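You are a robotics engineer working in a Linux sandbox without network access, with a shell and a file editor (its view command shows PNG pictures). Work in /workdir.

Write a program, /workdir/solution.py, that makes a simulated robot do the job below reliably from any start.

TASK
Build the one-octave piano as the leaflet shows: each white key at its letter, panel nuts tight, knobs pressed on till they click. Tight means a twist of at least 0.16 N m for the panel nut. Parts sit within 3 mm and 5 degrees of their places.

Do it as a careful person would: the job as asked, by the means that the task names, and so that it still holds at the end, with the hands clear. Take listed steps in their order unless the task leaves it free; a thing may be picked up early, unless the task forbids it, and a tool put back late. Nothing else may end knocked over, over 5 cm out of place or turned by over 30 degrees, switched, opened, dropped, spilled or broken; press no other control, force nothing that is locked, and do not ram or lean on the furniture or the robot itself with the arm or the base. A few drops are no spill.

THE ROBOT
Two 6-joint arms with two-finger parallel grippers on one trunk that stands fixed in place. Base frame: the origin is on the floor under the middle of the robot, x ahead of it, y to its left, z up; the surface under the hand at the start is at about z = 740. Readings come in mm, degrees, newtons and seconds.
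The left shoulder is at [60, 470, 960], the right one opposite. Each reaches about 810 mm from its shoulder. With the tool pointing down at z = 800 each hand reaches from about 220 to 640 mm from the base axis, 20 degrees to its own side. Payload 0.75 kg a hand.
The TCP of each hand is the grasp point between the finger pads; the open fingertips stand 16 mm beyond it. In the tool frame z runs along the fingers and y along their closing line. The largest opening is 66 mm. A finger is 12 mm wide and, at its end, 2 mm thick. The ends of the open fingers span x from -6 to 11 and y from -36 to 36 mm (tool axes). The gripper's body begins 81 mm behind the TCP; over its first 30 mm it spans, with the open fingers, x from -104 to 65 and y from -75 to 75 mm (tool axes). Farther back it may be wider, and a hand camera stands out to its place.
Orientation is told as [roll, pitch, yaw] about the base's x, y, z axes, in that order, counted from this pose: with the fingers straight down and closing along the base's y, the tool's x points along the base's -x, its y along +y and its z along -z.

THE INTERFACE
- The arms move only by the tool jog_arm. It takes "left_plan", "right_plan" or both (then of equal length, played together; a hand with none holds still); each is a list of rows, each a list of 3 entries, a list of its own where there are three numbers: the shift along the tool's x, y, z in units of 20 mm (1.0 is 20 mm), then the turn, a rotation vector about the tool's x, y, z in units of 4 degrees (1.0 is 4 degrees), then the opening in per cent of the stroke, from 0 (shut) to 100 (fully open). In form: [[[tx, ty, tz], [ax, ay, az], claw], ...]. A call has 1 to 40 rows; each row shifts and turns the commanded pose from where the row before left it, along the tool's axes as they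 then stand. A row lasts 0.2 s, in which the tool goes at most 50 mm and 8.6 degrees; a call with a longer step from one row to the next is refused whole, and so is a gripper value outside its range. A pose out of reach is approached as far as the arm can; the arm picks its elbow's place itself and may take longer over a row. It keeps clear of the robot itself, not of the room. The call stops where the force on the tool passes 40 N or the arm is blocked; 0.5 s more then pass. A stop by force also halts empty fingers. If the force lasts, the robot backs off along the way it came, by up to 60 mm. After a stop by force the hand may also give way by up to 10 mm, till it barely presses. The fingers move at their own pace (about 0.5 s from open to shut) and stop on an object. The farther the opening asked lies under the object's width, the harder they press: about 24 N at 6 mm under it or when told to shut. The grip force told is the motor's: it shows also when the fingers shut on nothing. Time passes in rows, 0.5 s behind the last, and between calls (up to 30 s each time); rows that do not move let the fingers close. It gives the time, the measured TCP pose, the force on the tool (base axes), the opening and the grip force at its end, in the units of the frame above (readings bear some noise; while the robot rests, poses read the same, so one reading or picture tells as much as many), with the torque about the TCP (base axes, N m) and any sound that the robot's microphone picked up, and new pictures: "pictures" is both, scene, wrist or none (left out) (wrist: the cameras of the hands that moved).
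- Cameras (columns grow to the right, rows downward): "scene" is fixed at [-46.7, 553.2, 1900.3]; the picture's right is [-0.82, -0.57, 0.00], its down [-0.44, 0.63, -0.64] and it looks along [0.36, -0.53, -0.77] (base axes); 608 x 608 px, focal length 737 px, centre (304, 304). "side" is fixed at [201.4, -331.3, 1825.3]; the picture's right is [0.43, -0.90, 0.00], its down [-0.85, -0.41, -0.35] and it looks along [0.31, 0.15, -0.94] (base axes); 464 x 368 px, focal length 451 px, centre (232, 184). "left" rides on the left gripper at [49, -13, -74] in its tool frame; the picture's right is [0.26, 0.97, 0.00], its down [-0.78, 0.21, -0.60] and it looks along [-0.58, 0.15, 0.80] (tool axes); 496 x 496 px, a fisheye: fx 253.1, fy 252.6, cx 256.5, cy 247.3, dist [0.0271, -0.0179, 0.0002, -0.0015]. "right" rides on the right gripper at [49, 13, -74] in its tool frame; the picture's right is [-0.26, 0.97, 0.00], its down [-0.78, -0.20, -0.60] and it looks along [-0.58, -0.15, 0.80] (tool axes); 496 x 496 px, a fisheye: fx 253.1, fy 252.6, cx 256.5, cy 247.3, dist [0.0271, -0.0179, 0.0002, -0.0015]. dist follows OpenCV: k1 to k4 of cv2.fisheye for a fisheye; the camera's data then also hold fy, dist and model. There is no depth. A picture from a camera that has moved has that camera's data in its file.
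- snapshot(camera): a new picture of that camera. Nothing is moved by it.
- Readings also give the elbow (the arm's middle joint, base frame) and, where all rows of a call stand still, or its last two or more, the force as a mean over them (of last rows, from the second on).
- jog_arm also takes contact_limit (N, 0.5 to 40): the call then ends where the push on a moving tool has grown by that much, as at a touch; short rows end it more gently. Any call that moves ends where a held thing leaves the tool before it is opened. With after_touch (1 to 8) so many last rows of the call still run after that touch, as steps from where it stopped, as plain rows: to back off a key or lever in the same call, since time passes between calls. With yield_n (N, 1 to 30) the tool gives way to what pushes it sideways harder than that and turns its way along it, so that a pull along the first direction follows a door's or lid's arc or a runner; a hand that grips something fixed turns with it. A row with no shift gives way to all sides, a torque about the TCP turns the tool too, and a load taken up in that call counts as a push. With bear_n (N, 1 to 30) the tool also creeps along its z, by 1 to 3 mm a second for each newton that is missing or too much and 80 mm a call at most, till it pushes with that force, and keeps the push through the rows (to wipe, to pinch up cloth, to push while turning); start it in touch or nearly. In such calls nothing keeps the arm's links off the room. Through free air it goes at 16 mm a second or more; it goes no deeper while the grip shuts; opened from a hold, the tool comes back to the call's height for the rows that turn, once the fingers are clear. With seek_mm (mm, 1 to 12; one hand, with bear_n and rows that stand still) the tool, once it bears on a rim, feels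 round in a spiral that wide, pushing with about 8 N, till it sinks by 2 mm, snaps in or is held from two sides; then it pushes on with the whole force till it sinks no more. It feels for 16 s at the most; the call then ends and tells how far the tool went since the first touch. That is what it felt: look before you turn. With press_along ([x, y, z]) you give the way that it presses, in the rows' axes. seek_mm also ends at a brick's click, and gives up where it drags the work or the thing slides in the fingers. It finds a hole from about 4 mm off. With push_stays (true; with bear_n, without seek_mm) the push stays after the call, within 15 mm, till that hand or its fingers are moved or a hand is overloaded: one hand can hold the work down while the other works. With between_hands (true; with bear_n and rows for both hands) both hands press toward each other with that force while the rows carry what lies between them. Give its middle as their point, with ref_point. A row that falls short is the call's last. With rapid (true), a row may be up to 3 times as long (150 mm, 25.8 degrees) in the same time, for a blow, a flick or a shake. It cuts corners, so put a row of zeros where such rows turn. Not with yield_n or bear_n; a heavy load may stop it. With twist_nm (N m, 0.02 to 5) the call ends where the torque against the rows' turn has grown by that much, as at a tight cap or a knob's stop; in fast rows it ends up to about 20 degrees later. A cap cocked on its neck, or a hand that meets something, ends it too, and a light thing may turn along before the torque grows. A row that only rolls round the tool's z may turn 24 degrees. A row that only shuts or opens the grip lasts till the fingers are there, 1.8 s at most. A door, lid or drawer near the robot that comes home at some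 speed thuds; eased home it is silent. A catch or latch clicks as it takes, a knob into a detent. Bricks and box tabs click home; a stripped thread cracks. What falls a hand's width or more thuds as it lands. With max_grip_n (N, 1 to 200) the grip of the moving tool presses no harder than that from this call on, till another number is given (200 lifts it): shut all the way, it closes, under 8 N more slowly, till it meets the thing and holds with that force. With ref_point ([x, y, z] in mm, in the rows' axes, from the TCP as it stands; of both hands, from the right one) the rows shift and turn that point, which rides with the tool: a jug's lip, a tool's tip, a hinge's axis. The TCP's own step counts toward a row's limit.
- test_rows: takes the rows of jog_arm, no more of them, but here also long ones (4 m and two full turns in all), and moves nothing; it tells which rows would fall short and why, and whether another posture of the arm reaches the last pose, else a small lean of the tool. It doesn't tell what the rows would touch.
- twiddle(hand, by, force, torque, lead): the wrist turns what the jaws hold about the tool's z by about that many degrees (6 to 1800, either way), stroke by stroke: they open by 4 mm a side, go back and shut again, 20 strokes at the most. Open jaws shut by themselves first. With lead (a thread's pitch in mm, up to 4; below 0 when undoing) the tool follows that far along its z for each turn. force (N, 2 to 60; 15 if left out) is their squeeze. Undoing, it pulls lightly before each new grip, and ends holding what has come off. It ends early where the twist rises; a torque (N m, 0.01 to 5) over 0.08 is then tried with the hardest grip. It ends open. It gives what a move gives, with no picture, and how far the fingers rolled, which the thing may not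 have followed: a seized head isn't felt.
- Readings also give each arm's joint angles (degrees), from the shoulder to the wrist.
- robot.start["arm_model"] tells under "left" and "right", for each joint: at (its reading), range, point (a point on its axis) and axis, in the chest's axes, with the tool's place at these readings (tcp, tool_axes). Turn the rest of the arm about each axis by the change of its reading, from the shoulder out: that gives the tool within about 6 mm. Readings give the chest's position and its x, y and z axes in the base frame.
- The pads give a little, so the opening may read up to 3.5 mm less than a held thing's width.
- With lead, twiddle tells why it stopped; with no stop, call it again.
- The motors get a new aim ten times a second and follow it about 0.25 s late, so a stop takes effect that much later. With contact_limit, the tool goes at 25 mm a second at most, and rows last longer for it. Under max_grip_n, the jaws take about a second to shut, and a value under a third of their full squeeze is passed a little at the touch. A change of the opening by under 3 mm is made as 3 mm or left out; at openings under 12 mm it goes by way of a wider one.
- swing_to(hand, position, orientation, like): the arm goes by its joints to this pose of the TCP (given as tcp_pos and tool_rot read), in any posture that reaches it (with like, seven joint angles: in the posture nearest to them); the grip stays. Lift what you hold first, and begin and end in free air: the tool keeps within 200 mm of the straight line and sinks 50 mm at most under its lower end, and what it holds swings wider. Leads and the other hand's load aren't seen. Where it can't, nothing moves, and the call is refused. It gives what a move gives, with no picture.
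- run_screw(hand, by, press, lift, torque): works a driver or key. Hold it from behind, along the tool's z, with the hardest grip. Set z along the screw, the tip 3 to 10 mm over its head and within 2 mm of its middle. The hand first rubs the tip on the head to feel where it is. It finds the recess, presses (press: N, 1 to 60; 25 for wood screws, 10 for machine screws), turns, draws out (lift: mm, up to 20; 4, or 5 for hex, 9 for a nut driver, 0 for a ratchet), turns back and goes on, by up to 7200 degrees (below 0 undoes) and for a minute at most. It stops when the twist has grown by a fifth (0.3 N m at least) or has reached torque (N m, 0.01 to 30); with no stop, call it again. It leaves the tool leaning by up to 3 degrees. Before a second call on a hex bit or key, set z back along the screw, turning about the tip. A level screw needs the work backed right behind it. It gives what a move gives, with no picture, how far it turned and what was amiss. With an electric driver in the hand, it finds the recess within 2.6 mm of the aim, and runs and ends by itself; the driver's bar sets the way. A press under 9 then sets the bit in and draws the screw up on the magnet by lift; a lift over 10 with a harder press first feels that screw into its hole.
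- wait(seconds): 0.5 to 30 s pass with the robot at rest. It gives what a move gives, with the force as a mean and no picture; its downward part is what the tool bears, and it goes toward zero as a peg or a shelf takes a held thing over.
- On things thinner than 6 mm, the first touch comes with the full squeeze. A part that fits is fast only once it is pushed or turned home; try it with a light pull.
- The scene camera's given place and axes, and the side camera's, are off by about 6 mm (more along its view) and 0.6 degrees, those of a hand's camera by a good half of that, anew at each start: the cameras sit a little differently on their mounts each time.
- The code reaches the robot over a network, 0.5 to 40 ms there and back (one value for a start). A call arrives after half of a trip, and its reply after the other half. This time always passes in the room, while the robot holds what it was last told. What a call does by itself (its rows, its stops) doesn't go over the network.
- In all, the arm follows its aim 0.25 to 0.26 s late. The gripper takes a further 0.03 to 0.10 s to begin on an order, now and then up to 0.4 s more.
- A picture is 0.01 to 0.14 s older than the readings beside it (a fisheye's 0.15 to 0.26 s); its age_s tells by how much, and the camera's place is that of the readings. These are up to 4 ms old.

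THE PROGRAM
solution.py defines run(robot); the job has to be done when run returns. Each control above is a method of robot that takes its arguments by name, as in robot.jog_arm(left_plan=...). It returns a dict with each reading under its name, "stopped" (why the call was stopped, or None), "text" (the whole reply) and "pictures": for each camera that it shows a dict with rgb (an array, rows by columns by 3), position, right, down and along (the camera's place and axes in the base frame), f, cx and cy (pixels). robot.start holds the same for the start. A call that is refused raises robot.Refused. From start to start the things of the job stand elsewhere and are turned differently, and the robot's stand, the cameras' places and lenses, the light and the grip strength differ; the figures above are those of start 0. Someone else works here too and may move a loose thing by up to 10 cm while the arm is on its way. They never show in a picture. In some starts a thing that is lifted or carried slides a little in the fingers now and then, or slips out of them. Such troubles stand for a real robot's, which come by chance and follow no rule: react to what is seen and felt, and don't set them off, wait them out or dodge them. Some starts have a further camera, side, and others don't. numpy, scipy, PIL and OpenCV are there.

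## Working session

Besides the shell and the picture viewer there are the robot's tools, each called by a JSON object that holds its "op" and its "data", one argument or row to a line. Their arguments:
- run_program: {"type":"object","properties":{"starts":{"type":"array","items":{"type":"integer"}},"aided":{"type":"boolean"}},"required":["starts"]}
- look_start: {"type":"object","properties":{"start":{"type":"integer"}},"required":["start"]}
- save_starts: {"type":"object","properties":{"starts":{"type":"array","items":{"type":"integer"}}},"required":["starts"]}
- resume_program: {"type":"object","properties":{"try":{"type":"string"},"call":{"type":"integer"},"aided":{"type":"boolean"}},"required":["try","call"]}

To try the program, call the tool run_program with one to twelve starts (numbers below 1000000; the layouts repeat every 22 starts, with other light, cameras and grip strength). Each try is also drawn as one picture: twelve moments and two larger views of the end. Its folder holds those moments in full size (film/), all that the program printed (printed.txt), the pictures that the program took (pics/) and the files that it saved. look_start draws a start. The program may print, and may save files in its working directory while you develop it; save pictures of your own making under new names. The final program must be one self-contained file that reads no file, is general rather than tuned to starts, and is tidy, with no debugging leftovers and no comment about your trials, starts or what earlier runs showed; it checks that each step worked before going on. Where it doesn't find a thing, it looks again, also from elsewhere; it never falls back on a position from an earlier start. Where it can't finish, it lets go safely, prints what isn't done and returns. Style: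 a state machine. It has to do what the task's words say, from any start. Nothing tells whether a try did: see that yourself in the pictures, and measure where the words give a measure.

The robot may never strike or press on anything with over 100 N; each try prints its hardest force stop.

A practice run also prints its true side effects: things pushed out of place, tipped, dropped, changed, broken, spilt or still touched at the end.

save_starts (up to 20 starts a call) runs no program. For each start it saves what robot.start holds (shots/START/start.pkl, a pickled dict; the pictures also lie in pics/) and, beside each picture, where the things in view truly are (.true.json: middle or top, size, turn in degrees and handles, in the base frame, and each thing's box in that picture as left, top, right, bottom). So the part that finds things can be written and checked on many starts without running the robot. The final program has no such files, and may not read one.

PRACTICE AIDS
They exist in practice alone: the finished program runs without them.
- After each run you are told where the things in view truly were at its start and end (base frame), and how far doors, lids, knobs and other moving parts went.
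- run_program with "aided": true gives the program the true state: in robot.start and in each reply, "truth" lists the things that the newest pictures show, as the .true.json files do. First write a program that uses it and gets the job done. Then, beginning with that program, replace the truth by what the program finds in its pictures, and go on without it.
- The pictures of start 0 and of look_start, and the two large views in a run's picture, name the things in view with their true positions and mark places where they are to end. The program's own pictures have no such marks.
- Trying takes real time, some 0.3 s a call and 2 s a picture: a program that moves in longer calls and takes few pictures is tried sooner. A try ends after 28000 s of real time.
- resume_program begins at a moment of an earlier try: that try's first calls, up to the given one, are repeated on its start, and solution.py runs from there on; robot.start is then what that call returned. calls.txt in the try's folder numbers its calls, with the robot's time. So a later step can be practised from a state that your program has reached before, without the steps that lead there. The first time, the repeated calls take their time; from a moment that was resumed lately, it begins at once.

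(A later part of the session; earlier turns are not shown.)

```bash
cd /workdir; ls; wc -l lib/*.py src/*.py tools/*; cat lib/00_head.py lib/10_shapes.py lib/15_kit.py
```

```text
lib
old
pics
runs
shots
solution.py
src
start0
tmp
tools
    89 lib/00_head.py
   130 lib/10_shapes.py
   109 lib/15_kit.py
   305 lib/20_vision.py
    34 lib/30_arm_model.py
   350 lib/40_world.py
   121 lib/50_arm.py
   262 lib/60_plan.py
   251 lib/70_job.py
    49 src/base.py
    94 src/dev.py
    23 src/e1.py
    22 src/e2.py
    54 src/e3.py
    57 src/e4.py
    44 src/e5.py
    15 src/e6.py
    22 src/kin.py
    14 src/s1.py
   282 src/vis.py
     7 tools/a1.py
    32 tools/ba0.py
    35 tools/ba1.py
    71 tools/ba2.py
     5 tools/build.sh
    18 tools/c1.py
     7 tools/c2.py
    11 tools/c3.py
    12 tools/c4.py
    20 tools/c5.py
    29 tools/chk_fk.py
     7 tools/crop.py
    29 tools/dl.py
   124 tools/dv.py
     9 tools/fric.py
    16 tools/k1.py
    11 tools/k2.py
    34 tools/k3.py
    14 tools/k4.py
    15 tools/k5.py
    25 tools/k6.py
    30 tools/lay.py
    25 tools/m1.py
    20 tools/m2.py
    65 tools/mock.py
    44 tools/models.py
    14 tools/montage.py
    11 tools/ortho.py
    34 tools/p1.py
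    10 tools/plot.py
    19 tools/s1.py
    33 tools/s2.py
    19 tools/s3.py
    36 tools/s4.py
    18 tools/s5.py
    19 tools/s6.py
     8 tools/t1.py
     8 tools/t2.py
    20 tools/w1.py
  3291 total
"""Build the one-octave piano with two soft arms, steered by the hand cameras.

The program knows the shapes of the kit.  It finds them in the pictures of the hands, keeps
their poses and the errors of the arms in one Kalman filter, and closes every grasp and every
fit by looking again.  Lengths are mm and angles degrees; poses are 4 x 4 matrices.
"""
import enum
import functools
import itertools
import math
from collections import Counter, namedtuple

import cv2
import numpy as np
from numpy.lib.stride_tricks import sliding_window_view
from scipy.linalg import block_diag
from scipy.ndimage import gaussian_filter1d, uniform_filter1d
from scipy.optimize import least_squares, linear_sum_assignment
from scipy.spatial.transform import Rotation

TABLE_Z = 740.0


# ---------------------------------------------------------------- poses

def frame(R=None, p=(0, 0, 0)):
    T = np.eye(4)
    if R is not None:
        T[:3, :3] = R
    T[:3, 3] = p
    return T


def shift(x=0.0, y=0.0, z=0.0):
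    return frame(None, (x, y, z))


def turn(axis, angle):
    c, s = math.cos(math.radians(angle)), math.sin(math.radians(angle))
    i, j = (axis + 1) % 3, (axis + 2) % 3
    T = np.eye(4)
    T[i, i], T[i, j], T[j, i], T[j, j] = c, -s, s, c
    return T


def inv(T):
    return frame(T[:3, :3].T, -T[:3, :3].T @ T[:3, 3])


def apply(T, X):
    return np.asarray(X) @ T[:3, :3].T + T[:3, 3]


def twist(v):
    """The pose of a shift and a rotation vector."""
    return frame(cv2.Rodrigues(np.radians(np.array(v[3:], float)))[0], v[:3])


def untwist(T):
    return np.concatenate([T[:3, 3], Rotation.from_matrix(T[:3, :3]).as_rotvec(degrees=True)])


def adjoint(T):
    """Turns a small twist of the frame T into the same motion of the frame that T is given in."""
    R, A = T[:3, :3], np.zeros((6, 6))
    A[:3, :3] = A[3:, 3:] = R
    A[:3, 3:] = np.radians(np.cross(T[:3, 3], R.T).T)
    return A


def on_table(x, y, yaw, z=0.0):
    return shift(x, y, TABLE_Z + z) @ turn(2, yaw)


def yaw_of(T):
    return math.degrees(math.atan2(T[1, 0], T[0, 0]))


def tilt_of(T):
    return math.degrees(math.acos(np.clip(T[2, 2], -1, 1)))


def norm(v, axis=-1):
    return np.linalg.norm(v, axis=axis)


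DOWN = turn(1, 180)


# ---------------------------------------------------------------- shapes

PAINT = dict(table=(120, 124, 124), ivory=(205, 202, 188), ink=(45, 45, 48), black=(34, 34, 36), lead=(85, 90, 102),
             wood=(150, 102, 58), navy=(52, 62, 88), felt=(110, 38, 38), pot=(30, 85, 55), steel=(150, 155, 165),
             shaft=(95, 95, 105), white=(195, 195, 190), pcb=(45, 120, 68), rubber=(140, 140, 140), hole=(22, 24, 28),
             socket=(60, 58, 48), brass=(150, 118, 35), red=(170, 45, 42), yellow=(190, 155, 35), green=(40, 135, 72))
FACE_SHADE = (0.58, 0.58, 0.58, 0.58, 0.3, 1.0)
SHADOW_TRUST = 0.25


class Shape:
    """A solid of boxes and upright posts, with painted strokes on its top faces."""

    def __init__(self, boxes=(), posts=(), strokes=(), pitch=2.5):
        self.boxes = np.array([b[:6] for b in boxes], np.float32).reshape(-1, 3, 2)
        self.posts = np.array([p[:5] for p in posts], np.float32).reshape(-1, 5)
        self.strokes = [(np.array(s[0], np.float32), s[1], s[2]) for s in strokes]
        self.faces = np.array([np.multiply(PAINT[s[-1]], k) for s in (*boxes, *posts, *strokes) for k in FACE_SHADE])
        corners = [self.boxes[:, :, 0], self.boxes[:, :, 1]]
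        for sign, z in ((-1, 3), (1, 4)):
            corners.append(np.c_[self.posts[:, :2] + sign * self.posts[:, 2:3], self.posts[:, z]])
        self.lo, self.hi = np.vstack(corners).min(0), np.vstack(corners).max(0)
        self.middle, self.radius = (self.lo + self.hi) / 2, float(norm(self.hi - self.lo)) / 2
        self.round, self.edges = not boxes, self.sample_edges(pitch)

    def sample_edges(self, pitch):
        """Rows of point, tangent, the normals of the two faces, post radius (outlines only) and trust."""
        out, axes = [], np.eye(3)

        def add(P, t, n1, n2, radius=0, trust=1):
            out.append(np.hstack([P] + [np.broadcast_to(v, (len(P), len(np.atleast_1d(v).T))) for v in (t, n1, n2, radius, trust)]))

        def spread(length):
            n = max(1, int(round(length / pitch)))
            return ((np.arange(n) + 0.5) / n)[:, None]

        for box in self.boxes:
            flat = box[2, 1] - box[2, 0] < 0.2
            for a, b, c in ((0, 1, 2), (1, 0, 2), (2, 0, 1)):
                for sb, sc in ((0, 0), (0, 1), (1, 0), (1, 1)):
                    if not (flat and (a == 2 or sc == 0)):
                        start = axes[a] * box[a, 0] + axes[b] * box[b, sb] + axes[c] * box[c, sc]
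                        span = box[a, 1] - box[a, 0]
                        add(start + spread(span) * span * axes[a], axes[a], axes[b] * (2 * sb - 1), axes[c] * (2 * sc - 1),
                            trust=SHADOW_TRUST if c == 2 and sc == 0 else 1)
        for x, y, r, z0, z1 in self.posts:
            a = 2 * np.pi * spread(max(8 * pitch, 4 * np.pi * r))
            out_dir, round_dir = np.c_[np.cos(a), np.sin(a), 0 * a], np.c_[-np.sin(a), np.cos(a), 0 * a]
            add([x, y, z1] + r * out_dir, round_dir, out_dir, axes[2])
            if z1 - z0 > 0.2:
                add([x, y, z0] + r * out_dir, round_dir, out_dir, out_dir, trust=SHADOW_TRUST)
                for side in (-r, r):
                    add([x, y, z0] + spread(2 * (z1 - z0)) * (z1 - z0) * axes[2], axes[2], 0 * axes[2], 0 * axes[2], side)
        for lines, _, z in self.strokes:
            for x0, y0, x1, y1 in lines:
                d = np.array([x1 - x0, y1 - y0, 0])
                add([x0, y0, z] + spread(1.5 * np.linalg.norm(d)) * d, d / np.linalg.norm(d), axes[2], axes[2])
        return np.vstack(out)

    def outline(self, eye):
        """Edge points, tangents and trust of the edges that may show from this eye point."""
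        E = self.edges
        P, view = E[:, :3].copy(), eye - E[:, :3]
        rim = E[:, 12] != 0
        level = np.maximum(np.hypot(view[rim, 0], view[rim, 1]), 1e-6)[:, None]
        lean = np.clip(np.abs(E[rim, 12:13]) / level, 0, 1)
        toward = view[rim, :2] / level
        P[rim, :2] += E[rim, 12:13] * np.sqrt(1 - lean ** 2) * toward[:, ::-1] * (-1, 1) + np.abs(E[rim, 12:13]) * lean * toward
        keep = np.flatnonzero(rim | ((view * E[:, 6:9]).sum(1) > 0) | ((view * E[:, 9:12]).sum(1) > 0))
        return P[keep], E[keep, 3:6], E[keep, 13]

    def cast(self, eye, rays):
        """Distance to the first hit of each ray and the face that it hits (6 numbers a solid, top last)."""
        n, eye = len(rays), eye.astype(np.float32)
        far, face = np.full(n, np.inf, np.float32), np.zeros(n, int)
        D = np.where(np.abs(rays) < 1e-7, 1e-7, rays).astype(np.float32).T.copy()
        step = 1 / D

        def slab(lo, hi, step):
            a, b = (lo - eye)[:, None] * step, (hi - eye)[:, None] * step
            near = np.minimum(a, b)
            enter = near.max(0)
            return near, enter, (enter < np.maximum(a, b).min(0)) & (enter > 0)

        a, b = (self.lo - eye)[:, None] * step, (self.hi - eye)[:, None] * step
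        sel = np.flatnonzero(np.maximum(np.minimum(a, b).max(0), 0) < np.maximum(a, b).min(0))
        if not len(sel):
            return far, face
        D, step = D[:, sel], step[:, sel]
        t, f = far[sel], face[sel]
        for i, box in enumerate(self.boxes):
            near, enter, hit = slab(box[:, 0], box[:, 1], step)
            k = np.flatnonzero(hit & (enter < t))
            axis = near[:, k].argmax(0)
            t[k], f[k] = enter[k], 6 * i + 2 * axis + (D[axis, k] < 0)
        level = D[0] ** 2 + D[1] ** 2
        for i, (x, y, r, z0, z1) in enumerate(self.posts, len(self.boxes)):
            ex, ey = x - eye[0], y - eye[1]
            room = r * r * level - (ex * D[1] - ey * D[0]) ** 2
            k = np.flatnonzero(room > 0)
            mid, half = (ex * D[0, k] + ey * D[1, k]) / level[k], np.sqrt(room[k]) / level[k]
            a, b = (z0 - eye[2]) * step[2, k], (z1 - eye[2]) * step[2, k]
            cap = np.minimum(a, b)
            enter = np.maximum(mid - half, cap)
            hit = (enter < np.minimum(mid + half, np.maximum(a, b))) & (enter > 0) & (enter < t[k])
            t[k[hit]], f[k[hit]] = enter[hit], 6 * i + 5 * (cap >= mid - half)[hit]
        if self.strokes:
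            X = eye[:, None] + D * np.minimum(t, 1e4)
            for i, (lines, width, z) in enumerate(self.strokes, len(self.boxes) + len(self.posts)):
                lo, hi = lines.reshape(-1, 2).min(0) - width, lines.reshape(-1, 2).max(0) + width
                k = np.flatnonzero((np.abs(X[2] - z) < 0.05) & (X[0] > lo[0]) & (X[0] < hi[0]) & (X[1] > lo[1]) & (X[1] < hi[1]))
                f[k[stroke_distance(X[:2, k].T, lines) < width / 2]] = 6 * i + 5
        far[sel], face[sel] = t, f
        return far, face

    def distance(self, X):
        """How far each point lies from the solid; below 0 inside."""
        X = X[:, None]
        box = np.maximum(self.boxes[:, :, 0] - X, X - self.boxes[:, :, 1])
        x, y, r, z0, z1 = self.posts.T
        post = np.stack([np.hypot(X[..., 0] - x, X[..., 1] - y) - r, np.maximum(z0 - X[..., 2], X[..., 2] - z1)], -1)
        return np.hstack([norm(np.maximum(d, 0)) + np.minimum(d.max(2), 0) for d in (box, post)]).min(1)


def stroke_distance(X, lines):
    d, rel = lines[:, 2:] - lines[:, :2], X[:, None] - lines[:, :2]
    u = np.clip((rel * d).sum(2) / (d * d).sum(1), 0, 1)
    return np.linalg.norm(rel - u[..., None] * d, axis=2).min(1, initial=1e9)


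# ---------------------------------------------------------------- the kit
# Every part has its origin in the middle of its underside, x toward the high notes and y toward the rear.

def arc(x, y, a, b, start, stop, n):
    return [(x + a * math.cos(t), y + b * math.sin(t)) for t in np.radians(np.linspace(start, stop, n + 1))]


def segments(paths, x=0.0, y=0.0, scale=1.0):
    return [(x + scale * a[0], y + scale * a[1], x + scale * b[0], y + scale * b[1])
            for path in paths for a, b in zip(path, path[1:])]


GLYPHS = dict(C=[arc(0.2, 0, 5.1, 5.7, 35, 325, 10)],
              D=[[(-4.6, 5.7), (-4.6, -5.7), *arc(-0.5, 0, 5.6, 5.7, -90, 90, 6), (-4.6, 5.7)]],
              E=[[(5.2, 5.7), (-4.4, 5.7), (-4.4, -5.7), (5.2, -5.7)], [(-4.4, 0), (3.9, 0)]],
              F=[[(5, 5.7), (-3.4, 5.7), (-3.4, -5.7)], [(-3.4, -0.7), (4.8, -0.7)]],
              G=[[*arc(0.1, 0, 5.3, 5.7, 38, 315, 10), (5, -3.6), (5, -0.6), (0.8, -0.6)]],
              A=[[(-5.1, -5.8), (-0.7, 5.7), (0.7, 5.7), (5.1, -5.8)], [(-3.5, -2.3), (3.5, -2.3)]],
              B=[[(-4.7, 5.7), (-4.7, -5.7), *arc(1.7, -2.7, 3.3, 3, -90, 90, 4), (-4.7, 0.3)],
                 [*arc(1.4, 3, 3, 2.7, -90, 90, 4), (-4.7, 5.7)]])
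LETTERS = 'CDEFGABC'
LETTER_X = 23.6 * (np.arange(8) - 3.5)
PIN_X = np.r_[-94.4 + 14.16 * (np.arange(5) + 0.5), -23.6 + 94.4 / 7 * (np.arange(7) + 0.5), 77.88]
WHITE_PINS, BLACK_PINS = (0, 2, 4, 5, 7, 9, 11, 12), (1, 3, 6, 8, 10)
SHAFT_X = dict(red=-50.1, yellow=0.0, green=50.1)
FLOOR_Z, RAIL_Z, DECK_Z, POST_Z = 12.0, 21.5, 47.0, 66.0
KEY_HEIGHT, PANEL_HEIGHT, NUT_HEIGHT, KNOB_HEIGHT = 12.5, 8.0, 13.0, 15.0
PIN_Y, SHAFT_Y, STUD_X, STUD_Y = 44.5, 67.9, 107.0, 52.0


def case_shape():
    boxes = [(-118, 118, -82, 82, 3, FLOOR_Z, 'navy'), (-97, 97, -82, -77.8, FLOOR_Z, 18.1, 'navy'),
             (-97, 97, 76, 82, FLOOR_Z, DECK_Z, 'navy'), (-97, 97, 37.8, 52.9, FLOOR_Z, RAIL_Z, 'felt')]
    posts = []
    for side, x in ((-1, (-118, -97)), (1, (97, 118))):
        boxes += [(*x, -82, 21.8, FLOOR_Z, 27.9, 'wood'), (*x, 21.8, 82, FLOOR_Z, DECK_Z, 'wood')]
        posts += [(side * STUD_X, STUD_Y, 2.5, DECK_Z, POST_Z, 'steel'), (side * 70, -44.3, 2.4, FLOOR_Z, 18.2, 'white')]
    for x in SHAFT_X.values():
        boxes.append((x - 6.4, x + 6.4, SHAFT_Y - 6.4, SHAFT_Y + 6.4, FLOOR_Z, 41, 'pot'))
        posts.append((x, SHAFT_Y, 2.95, 41, POST_Z, 'shaft'))
    letters = [(segments(GLYPHS[c], x, -62.2, 0.975), 2.8, FLOOR_Z, 'white') for c, x in zip(LETTERS, LETTER_X)]
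    return Shape(boxes, posts, letters)


def white_shape(i):
    x, h = PIN_X[WHITE_PINS[i]] - LETTER_X[i], KEY_HEIGHT
    half = 6.5 if i < 3 else 6.3
    body = [(-11.3, 11.3, -64, -24.9, 0, h, 'ivory'), (x - half, x + half, -24.9, 64, 0, h, 'ivory')]
    if i == 7:
        body = [(-11.3, 11.3, -64, 64, 0, h, 'ivory')]
    return Shape(body + [(x - 5.3, x + 5.3, 38.8, 51.8, h, 24.6, 'lead'), (x - 2.5, x + 2.5, 54.3, 59.3, h, h + 0.02, 'socket')],
                 [], [(segments(GLYPHS[LETTERS[i]], 0, -51, 0.93), 1.7, h, 'ink')])


def black_shape():
    return Shape([(-5.85, 5.85, -44, 44, 0, KEY_HEIGHT, 'black'), (-4.75, 4.75, -43.4, 7, KEY_HEIGHT, 23, 'black'),
                  (-5.3, 5.3, 18.4, 31.4, KEY_HEIGHT, 24.6, 'lead')])


def board_shape():
    return Shape([(-94, 94, -19.5, 19.5, 0, 1.5, 'pcb'), (-92.5, 92.5, 2.7, 15.1, 1.5, 9.5, 'rubber')],
                 [(x, -11.4, 2.85, 1.5, 1.52, 'table') for x in (-70, 70)])


def panel_shape():
    h = PANEL_HEIGHT
    holes = [(x, -1, 3.5, h, h + 0.02, 'hole') for x in (-STUD_X, STUD_X)]
    holes += [(x, 15, 3.75, h, h + 0.02, 'hole') for x in SHAFT_X.values()]
    rings = [(segments([arc(x, 15, 11.25, 11.25, 0, 360, 20)]), 2.5, h, paint) for paint, x in SHAFT_X.items()]
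    return Shape([(-118, 118, -29, 29, 0, h, 'navy')], holes, rings)


def nut_shape():
    return Shape([], [(0, 0, 11, 0, NUT_HEIGHT, 'brass'), (0, 0, 3.4, NUT_HEIGHT, NUT_HEIGHT + 0.02, 'socket')], pitch=2)


def knob_shape(paint):
    return Shape([], [(0, 0, 9, 0, KNOB_HEIGHT, paint)], pitch=2)


class Part:
    """A piece of the kit and its seat in the case."""

    def __init__(self, name, kind, shape, seat):
        self.name, self.kind, self.shape, self.seat = name, kind, shape, seat


WHITE_NAMES = ('key C', 'key D', 'key E', 'key F', 'key G', 'key A', 'key B', 'wide key C')
CASE = Part('case', 'case', case_shape(), None)
BOARD = Part('contact board', 'board', board_shape(), shift(0, -32.9, FLOOR_Z))
WHITES = [Part(name, 'white', white_shape(i), shift(LETTER_X[i], -12.3, RAIL_Z)) for i, name in enumerate(WHITE_NAMES)]
BLACKS = [Part(f'black key {n}', 'black', black_shape(), shift(PIN_X[i], 7.7, RAIL_Z)) for n, i in enumerate(BLACK_PINS, 1)]
PANEL = Part('top panel', 'panel', panel_shape(), shift(0, 53, DECK_Z))
NUTS = [Part(f'{name} nut', 'nut', nut_shape(), shift(x, STUD_Y, DECK_Z + PANEL_HEIGHT))
        for name, x in (('left', -STUD_X), ('right', STUD_X))]
KNOBS = [Part(f'{paint} knob', paint, knob_shape(paint), shift(x, SHAFT_Y, DECK_Z + PANEL_HEIGHT)) for paint, x in SHAFT_X.items()]
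LEAFLET = [BOARD, *WHITES, *BLACKS, PANEL, *NUTS, *KNOBS]
BATTEN_HEIGHT = 14.0
BATTENS = Shape([(x - 10, x + 10, -38, 38, -BATTEN_HEIGHT, 0, 'wood') for x in (-70, 70)])
PINS = Shape([], [(x, y, 1.7, FLOOR_Z, top, 'steel') for x in PIN_X for y, top in ((-6.5, 28.5), (PIN_Y, 34))])
WALL = Shape([(-500, 500, -200, 0, 0, 500, 'white')], pitch=500)
LEAFLET_STAND = Shape([(0.45 * z, 250, -270, 270, z, z + 40, 'white') for z in range(40, 280, 40)], pitch=500)


def tail_x(part):
    """How far the tail of a white key lies beside its middle."""
    return part.shape.boxes[-1, 0].mean() if part.kind == 'white' else 0.0
```

```bash
cd /workdir; cat lib/20_vision.py lib/30_arm_model.py
```

```text
# ---------------------------------------------------------------- pictures

LENS_RADIUS = 282
FINGER_WIRE = np.array([(17.9, 20.1, -28.6), (8.67, 1.75, 16), (8.67, 0, 16), (-1.26, 0, 16), (-17.8, 4.5, -30.6)])
FINGER_HULLS = [[(8.7, 0, 16), (8.7, 1.8, 16), (-1.3, 0, 16), (-1.3, 1.8, 16),
                 (20.5, 25.6, -41), (20.5, 4, -41), (-26, 5, -54), (-26, 25, -54)],
                [(x, y, z) for x, z in arc(16.5, -48, 11, 11, 0, 360, 12) for y in (5.5, 27)],
                list(itertools.product((-24, 20.5), (5.5, 25.6), (-54, -74)))]


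class View:
    """One picture of a hand camera, with its fisheye lens and a mask of the pixels that show the room."""

    def __init__(self, data):
        self.rgb = np.asarray(data['rgb'], np.float32)
        self.focal, self.centre = np.array([data['f'], data['fy']]), np.array([data['cx'], data['cy']])
        self.dist, self.size = data['dist'], np.array(self.rgb.shape[1::-1])
        u, _, vt = np.linalg.svd(np.array([data['right'], data['down'], data['along']]).T)
        self.told = frame(u @ vt, data['position'])
        self.angles = np.linspace(0, 1.5, 600)
        self.free = np.zeros(self.rgb.shape[:2], np.uint8)
        cv2.circle(self.free, tuple(int(c) for c in self.centre), LENS_RADIUS, 1, -1)
        self.free[:2] = self.free[-2:] = self.free[:, :2] = self.free[:, -2:] = 0
        self.blurred = {0: self.rgb}

    def bend(self, t):
        k, s = self.dist, t * t
        return t * (1 + s * (k[0] + s * (k[1] + s * (k[2] + s * k[3]))))

    def project(self, X):
        r = np.hypot(X[..., :1], X[..., 1:2]) + 1e-9
        return X[..., :2] * (self.bend(np.minimum(np.arctan2(r, X[..., 2:]), 1.5)) / r) * self.focal + self.centre

    def rays(self, uv):
        m = (uv - self.centre) / self.focal
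        r = np.hypot(m[..., :1], m[..., 1:]) + 1e-9
        t = np.interp(r, self.bend(self.angles), self.angles)
        return np.concatenate([m / r * np.sin(t), np.cos(t)], -1)

    def sees(self, uv):
        x, y = (np.clip(uv[..., i] + 0.5, 0, self.size[i] - 1).astype(int) for i in (0, 1))
        return self.free[y, x] > 0

    def colours(self, uv, blur=0):
        if blur not in self.blurred:
            self.blurred[blur] = cv2.GaussianBlur(self.rgb, (0, 0), blur)
        return cv2.remap(self.blurred[blur], uv.astype(np.float32), None, cv2.INTER_CUBIC, borderMode=cv2.BORDER_REPLICATE)

    def hide_hand(self, mount, gap):
        rows, columns = np.indices(self.size[::-1] // 4) * 4 + 1.5
        body = self.rays(np.dstack([columns, rows])) @ mount[2, :3] < 0.17
        mask = cv2.resize(body.astype(np.uint8), tuple(self.size), interpolation=cv2.INTER_NEAREST)
        for hull in FINGER_HULLS:
            P, u = np.array(hull) + (0, gap / 2, 0), np.linspace(0, 0.5, 4)[:, None, None, None]
            P = (P * u + P[:, None] * (1 - u)).reshape(-1, 3)
            for side in (-1, 1):
                uv = self.project(apply(inv(mount), P * (1, side, 1)))
                cv2.fillConvexPoly(mask, cv2.convexHull(np.round(uv).astype(np.int32)), 1)
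        self.free[cv2.dilate(mask, np.ones((7, 7), np.uint8)) > 0] = 0


def calibrate_mount(views, told, gap):
    """The camera's true pose on the tool, from the outline of the open fingers."""
    points, ahead, sides = [], [], []
    for side in (-1, 1):
        wire = (FINGER_WIRE + (0, gap / 2, 0)) * (1, side, 1)
        for a, u in ((0, np.linspace(0.06, 0.94, 14)), (2, np.linspace(0.15, 0.85, 5)), (3, np.linspace(0.06, 0.94, 14))):
            points += [wire[a] + k * (wire[a + 1] - wire[a]) for k in u]
            ahead += [wire[a] + (k + 0.01) * (wire[a + 1] - wire[a]) for k in u]
            sides += [[side]] * len(u)

    def image(v, P=np.array(points)):
        return views[0].project(apply(inv(told @ twist(v)), P))

    def brightness(uv, blur):
        return np.mean([view.colours(uv, blur).mean(2) for view in views], 0)

    along = image(np.zeros(6), np.array(ahead)) - image(np.zeros(6))
    normal = along[:, ::-1] * (-1, 1) * sides / norm(along)[:, None]
    guesses = [np.array([x, y, z, 0, 0, 0]) for x in range(-12, 13) for y in range(-12, 13) for z in (-5, 0, 5)]
    uv = np.array([image(v) for v in guesses])
    step = np.sqrt(np.abs(brightness(uv + 3 * normal, 1.5)) + 1) - np.sqrt(np.abs(brightness(uv - 3 * normal, 1.5)) + 1)
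    v = guesses[np.clip(step, -1, 2.5).sum(1).argmax()]
    for reach in (8, 5, 3, 2):
        offsets, uv = np.arange(-reach, reach + 0.1, 0.25), image(v)
        slope = 4 * np.gradient(brightness(uv[:, None] + offsets[:, None] * normal[:, None], 0.7), axis=1)
        best = offsets[slope.argmax(1)]
        weight, edge = np.clip(slope.max(1) / 8, 0, 1) * (np.abs(best) < reach - 0.2), uv + best[:, None] * normal
        v = least_squares(lambda v: np.r_[((image(v) - edge) * normal).sum(1) * weight / 0.3, v / (6, 6, 7, 0.5, 0.5, 0.5)],
                          v, loss='soft_l1', x_scale='jac').x
    return told @ twist(v)


def render(scene, rays):
    """Cast rays (camera axes) into a list of (shape, pose in the camera); give distance, thing and face."""
    far, thing, face = np.full(len(rays), np.inf), np.full(len(rays), -1), np.zeros(len(rays), int)
    for i, (shape, T) in enumerate(scene):
        middle = apply(T, shape.middle)
        room = middle @ middle - shape.radius ** 2
        k = np.flatnonzero(rays @ middle > (math.sqrt(room) if room > 0 else -np.inf))
        if len(k):
            t, f = shape.cast(inv(T)[:3, 3], rays[k] @ T[:3, :3])
            nearer = t < far[k]
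            k = k[nearer]
            far[k], thing[k], face[k] = t[nearer], i, f[nearer]
    return far, thing, face


def palette(scene):
    """Expected colour of every face of the scene (the table's comes first) and each thing's first row."""
    parts = [np.array([PAINT['table']], float)] + [shape.faces for shape, _ in scene]
    return np.vstack(parts), np.r_[np.cumsum([len(p) for p in parts])[:-1], 0]


class Probes:
    """Short lines across the edges that a scene should show, each matched along itself with the picture."""
    HALF = 8

    def __init__(self, view, scene, which, scale, reach, learn=False):
        self.place(view, scene, which, scale)
        wide = int(round(2 * reach / scale))
        self.shifts = np.arange(-wide, wide + 1) * scale / 2
        self.score, self.strength = np.zeros((len(self.uv), len(self.shifts))), np.zeros(len(self.uv))
        if len(self.uv):
            self.match(view, scene, scale, wide, learn)

    def place(self, view, scene, which, scale):
        """Choose the edge points that are in sight, and find how their pictures move with their things."""
        rows = []
        for i in which:
            shape, T = scene[i]
            P, tangent, trust = shape.outline(inv(T)[:3, 3])
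            X = apply(T, P)
            uv = view.project(X)
            along = view.project(X + 0.1 * tangent @ T[:3, :3].T) - uv
            length = norm(along)
            k = np.flatnonzero(view.sees(uv) & (X[:, 2] > 5) & (length > 0.03 * view.focal[0] / norm(X)))
            normal = along[k, ::-1] * (-1, 1) / length[k, None]
            heading = np.arctan2(normal[:, 1], normal[:, 0]) % np.pi // (np.pi / 4)
            slope = 10 * ((view.project(X[k, None] + 0.1 * T[:3, :3].T) - uv[k, None]) * normal[:, None]).sum(2)
            rows.append(np.c_[uv[k], normal, norm(X[k]), np.full(len(k), i), heading, trust[k],
                              slope, np.radians(np.cross(P[k], slope))])
        A = np.vstack(rows)
        sides = A[:, None, :2] + np.array([[-0.3], [0.3]]) * A[:, None, 2:4]
        far, thing, _ = (v.reshape(-1, 2) for v in render(scene, view.rays(sides).reshape(-1, 3)))
        A = A[(np.abs(far.min(1) - A[:, 4]) < 0.6 + 0.012 * A[:, 4]) & (thing == A[:, 5:6]).any(1)]
        cell = np.c_[A[:, :2] // max(4, 2 * scale), A[:, 5:7]] @ (1e6, 1e3, 10, 1)
        A = A[np.unique(cell, return_index=True)[1]]
        A = A[view.sees(A[:, None, :2] + scale * np.array([[-3], [0], [3]]) * A[:, None, 2:4]).all(1)]
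        self.uv, self.normal, self.thing, self.trust, self.slope = A[:, :2], A[:, 2:4], A[:, 5].astype(int), A[:, 7], A[:, 8:]

    def match(self, view, scene, scale, wide, learn):
        """Correlate the expected colour steps with the picture at every shift."""
        half, n = self.HALF, len(self.uv)
        line = self.uv[:, None] + (np.arange(-half - wide, half + wide)[:, None] + 0.5) * scale / 2 * self.normal[:, None]
        _, thing, face = render(scene, view.rays(line[:, wide:-wide]).reshape(-1, 3))
        colours, first = palette(scene)
        ids = (first[thing] + face).reshape(n, -1)
        aside = self.normal[:, None, ::-1] * (-1, 1) * scale
        seen = sum(view.colours(line + k * aside, 0 if scale <= 1 else 0.6 * scale) for k in (-1, 0, 1)) / 3
        if learn:
            here, pure = seen[:, wide:-wide], np.zeros(ids.shape, bool)
            pure[:, 3:-3] = (ids[:, 3:-3] == ids[:, :-6]) & (ids[:, 3:-3] == ids[:, 6:])
            total = np.stack([np.bincount(ids[pure], here[pure][:, c], len(colours)) for c in range(3)], 1)
            colours = total + 4 * colours * here.mean((0, 1)) / colours[ids].mean((0, 1))
            colours /= np.bincount(ids[pure], minlength=len(colours))[:, None] + 4
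        model = gaussian_filter1d(colours[ids], 1.7, axis=1, mode='nearest')
        window = np.exp(-0.5 * (np.arange(1 - half, half) / 3.6) ** 2)
        expected = np.diff(model, axis=1) / (model.mean((1, 2)) + 8)[:, None, None]
        level = uniform_filter1d(seen.mean(2), 2 * half, axis=1)[:, half:half + 2 * wide + 1] + 8
        slopes = np.diff(gaussian_filter1d(seen, 0.8, axis=1), axis=1)
        power = (expected ** 2).sum(2) @ window
        match = np.einsum('nsck,nkc->ns', sliding_window_view(slopes, len(window), axis=1), expected * window[:, None]) / level
        found = sliding_window_view((slopes ** 2).sum(2), len(window), axis=1) @ window / level ** 2
        self.score = 1.12 * match / np.sqrt((power[:, None] + 1e-3) * (found + 0.25 * power[:, None] + 1e-3))
        self.score *= view.sees(line[:, half:half + 2 * wide + 1])
        self.strength = self.trust * power / (power + 0.012)

    def nearest(self, at, spread):
        """The best match of each probe near the given shifts: its shift and its weight."""
        n, s = np.arange(len(at)), self.score
        peak = np.zeros(s.shape, bool)
        peak[:, 1:-1] = (s[:, 1:-1] >= s[:, :-2]) & (s[:, 1:-1] > s[:, 2:])
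        quality = np.clip((s - 0.35) / 0.45, 0, 1.2) * peak
        k = np.clip((quality * np.exp(-0.5 * ((self.shifts - at[:, None]) / spread) ** 2)).argmax(1), 1, len(self.shifts) - 2)
        a, b, c = s[n, k - 1], s[n, k], s[n, k + 1]
        found = self.shifts[k] + np.clip(0.5 * (c - a) / np.maximum(2 * b - a - c, 1e-6), -0.5, 0.5) * (self.shifts[1] - self.shifts[0])
        return found, np.minimum(quality[n, k], 1) * self.strength / (1 + ((found - at) / (0.6 * spread)) ** 2) ** 2

    def agreement(self, at, i):
        """Which share of a thing's edges the picture bears out at these shifts, and how many there are."""
        mine = self.thing == i
        count = self.strength[mine].sum()
        return self.nearest(at, 3.0)[1][mine].sum() / (count + 1), count

    def best_of(self, twists, count):
        """The twists of a single thing that bring its edges onto the best matches."""
        k = np.round((twists @ self.slope.T - self.shifts[0]) / (self.shifts[1] - self.shifts[0])).astype(int)
        gain = np.pad(np.clip(self.score, 0, 1) ** 2 * self.strength[:, None], ((0, 0), (1, 1)))
        return twists[np.argsort(-gain[np.arange(len(gain)), np.clip(k + 1, 0, gain.shape[1] - 1)].sum(1))[:count]]


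STAGES = ((4, 24), (2, 10), (1, 4.5))


def spreads(scale, reach):
    return np.geomspace(0.7 * reach, 0.9 * scale, 5)


def fit(view, shape, T, sigma, others=(), scatter=False):
    """Fit one shape from the pose T in the camera, known to sigma; give pose, agreement and edge count."""
    start, stiffness = T, np.diag(1 / np.square(sigma))
    doubt = 2 * (max(sigma[:3]) + math.radians(max(sigma[3:])) * shape.radius) * view.focal[0] / norm(T[:3, 3])
    for (scale, reach), finer in zip(STAGES + STAGES[-1:], (14, 5, 0, 0)):
        if doubt < finer:
            continue
        probes = Probes(view, [(shape, T), *others], [0], scale, reach)
        J, v, prior = probes.slope, np.zeros(6), untwist(inv(start) @ T)
        if len(J) < 4:
            return T, 0.0, 0.0
        if scatter:
            v, scatter = probes.best_of(np.random.default_rng(0).normal(size=(3000, 6)) * sigma, 1)[0], False
            reach = 3 * scale
        for spread in spreads(scale, reach):
            found, w = probes.nearest(J @ v, spread)
            weighted = J.T * w / scale ** 2
            v = np.linalg.solve(weighted @ J + stiffness, weighted @ found - stiffness @ prior)
        T = T @ twist(v)
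    return (T, *probes.agreement(J @ v, 0))


def tone_of(rgb):
    """Colours on a scale where shadows count little and hue much."""
    level = np.log(np.maximum(rgb, 0) + 12)
    return 2.2 * level - 1.6 * level.mean(-1, keepdims=True)


def likeness(view, shape, T, box, others=()):
    """How well the colours inside a box (x0, x1, y0, y1, z) of a shape correlate with the picture."""
    X = np.stack(np.broadcast_arrays(np.linspace(box[0], box[1], 36), np.linspace(box[2], box[3], 36)[:, None], box[4]), -1)
    X, scene = apply(T, X), [(shape, T), *others]
    uv = view.project(X)
    _, thing, face = render(scene, (X / norm(X)[..., None]).reshape(-1, 3))
    colours, first = palette(scene)
    pixel = np.maximum(norm(uv[18, 1] - uv[18, 0]), 0.1), np.maximum(norm(uv[1, 18] - uv[0, 18]), 0.1)
    model = cv2.GaussianBlur(colours[first[thing] + face].reshape(36, 36, 3), (0, 0), 0.9 / pixel[0], sigmaY=0.9 / pixel[1])
    ok = view.sees(uv)
    if ok.mean() < 0.7:
        return 0.0
    a, b = (c[ok] - c[ok].mean(0) for c in (tone_of(model), tone_of(view.colours(uv, 0.6))))
    return (a * b).sum() / math.sqrt((a * a).sum() * (b * b).sum() + 1e-6)


class TopView:
    """A picture laid flat on the table, as colour contrast, with the known things wiped out."""
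    PITCH, RANGE = 2.0, 280.0

    def __init__(self, view, camera, scene, height):
        self.origin = np.r_[camera[:2, 3] + 90 * camera[:2, 2], TABLE_Z + height]
        ticks = np.arange(-self.RANGE, self.RANGE + 1, self.PITCH)
        W = np.stack(np.broadcast_arrays(ticks, ticks[:, None], 0), -1) + self.origin
        X = apply(inv(camera), W)
        uv, distance = view.project(X), norm(X)
        taken = render(scene, (X / distance[..., None]).reshape(-1, 3))[1].reshape(distance.shape) >= 0
        clear = view.sees(uv) & (camera[2, 3] - self.origin[2] > 0.5 * distance)
        self.clear = clear & (cv2.dilate(taken.astype(np.uint8), np.ones((3, 3), np.uint8)) == 0)
        tone = tone_of(view.colours(uv, 0.6))
        weight = self.clear[..., None].astype(np.float32)
        tone = (tone - np.median(tone[self.clear], 0) if self.clear.any() else tone) * weight
        around = cv2.blur(tone, (21, 21)) / (cv2.blur(weight, (21, 21))[..., None] + 0.05)
        self.image = (tone + (1 - weight) * around).astype(np.float32)

    def template(self, shape):
        x, y = (np.arange(-n, n + 1) * self.PITCH for n in np.round((shape.hi[:2] + 7) / self.PITCH))
        X = np.stack(np.broadcast_arrays(x, y[:, None], -2000.0), -1).reshape(-1, 3)
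        far, face = shape.cast(np.array([0, 0, 2000.0]), X / norm(X)[:, None])
        colours = np.where(np.isfinite(far)[:, None], shape.faces[face], PAINT['table']).reshape(len(y), len(x), 3)
        tone = cv2.GaussianBlur(tone_of(colours), (0, 0), 0.8)
        tone = (tone + tone[::-1, ::-1]) / 2
        return (tone - tone.mean((0, 1))).astype(np.float32)

    def candidates(self, shape, count, least=0.4):
        """The places (x, y, yaw up to a half turn) that look most like the shape from above."""
        template, n = self.template(shape), len(self.image)
        size, power = template.shape[1::-1], float((template ** 2).sum())
        best, best_yaw = np.zeros((n, n), np.float32), np.zeros((n, n))
        for yaw in [0] if shape.round else range(0, 180, 10):
            M = cv2.getRotationMatrix2D(((n - 1) / 2, (n - 1) / 2), yaw, 1)
            image = cv2.warpAffine(self.image, M, (n, n))
            match = np.zeros((n, n), np.float32)
            match[size[1] // 2:-(size[1] // 2), size[0] // 2:-(size[0] // 2)] = cv2.matchTemplate(image, template, cv2.TM_CCORR)
            energy = cv2.transform(cv2.blur(image ** 2, size) - cv2.blur(image, size) ** 2, np.ones((1, 3))) * size[0] * size[1]
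            score = cv2.warpAffine(match / np.sqrt(power * (np.maximum(energy, 0) + 0.2 * power)), M, (n, n), flags=cv2.WARP_INVERSE_MAP)
            best_yaw[score > best] = yaw
            best = np.maximum(best, score)
        best *= cv2.dilate(self.clear.astype(np.uint8), np.ones((9, 9), np.uint8))
        places = []
        while len(places) < count and best.max() > least:
            row, column = np.unravel_index(best.argmax(), best.shape)
            places.append((*(self.origin[:2] + np.array([column, row]) * self.PITCH - self.RANGE), best_yaw[row, column]))
            box = cv2.boxPoints(((float(column), float(row)), size, best_yaw[row, column]))
            cv2.fillConvexPoly(best, np.round(box).astype(np.int32), 0)
        return places


# ---------------------------------------------------------------- the arm's geometry

SHOULDER = dict(left=np.array([60.0, 470.0, 960.0]), right=np.array([60.0, -470.0, 960.0]))
UPPER_ARM, FOREARM, HAND = (59.55, 0.0, 300.0), 300.0, 199.8
UPPER_LENGTH, UPPER_ANGLE = math.hypot(*UPPER_ARM), math.degrees(math.atan2(UPPER_ARM[0], UPPER_ARM[2]))
JOINT_LOW, JOINT_HIGH = np.array([-100, -60, 24, -100, 9, -170]), np.array([100, 69.3, 165, 100, 122, 170])


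def forward(side, q):
    """The tool's pose at the six joint angles."""
    elbow = shift(*SHOULDER[side]) @ turn(2, q[0]) @ turn(1, q[1]) @ shift(*UPPER_ARM)
    return elbow @ turn(1, q[2]) @ shift(z=FOREARM) @ turn(2, q[3]) @ turn(1, q[4]) @ turn(2, q[5]) @ shift(z=HAND)


def jacobian(side, q):
    """The twists of the tool, in its own axes, for one degree of each joint."""
    back = inv(forward(side, q))
    return np.stack([untwist(back @ forward(side, q + 0.01 * e)) / 0.01 for e in np.eye(6)], 1)


def inverse(side, T):
    """The joint angles that bring the tool to each pose T, or as near as the stretched arm comes."""
    x, y, z = np.moveaxis(T[..., :3, 3] - HAND * T[..., :3, 2] - SHOULDER[side], -1, 0)
    span = np.clip(np.sqrt(x * x + y * y + z * z), 50, UPPER_LENGTH + FOREARM - 1e-6)
    bend = np.arccos((span ** 2 - UPPER_LENGTH ** 2 - FOREARM ** 2) / (2 * UPPER_LENGTH * FOREARM))
    rise = np.arccos((span ** 2 + UPPER_LENGTH ** 2 - FOREARM ** 2) / (2 * span * UPPER_LENGTH))
    waist, shoulder = np.arctan2(y, x), np.arctan2(np.hypot(x, y), z) - rise
    c, s, cp, sp = (f(angle)[..., None] for angle in (waist, shoulder + bend) for f in (np.cos, np.sin))
    out, across = c * T[..., 0, :3] + s * T[..., 1, :3], c * T[..., 1, :3] - s * T[..., 0, :3]
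    down, along = cp * out - sp * T[..., 2, :3], sp * out + cp * T[..., 2, :3]
    wrist = np.arctan2(across[..., 2], down[..., 2]), np.arccos(np.clip(along[..., 2], -1, 1)), np.arctan2(along[..., 1], -along[..., 0])
    return np.degrees(np.stack([waist, shoulder, bend, *wrist], -1)) + (0, -UPPER_ANGLE, UPPER_ANGLE, 0, 0, 0)
```

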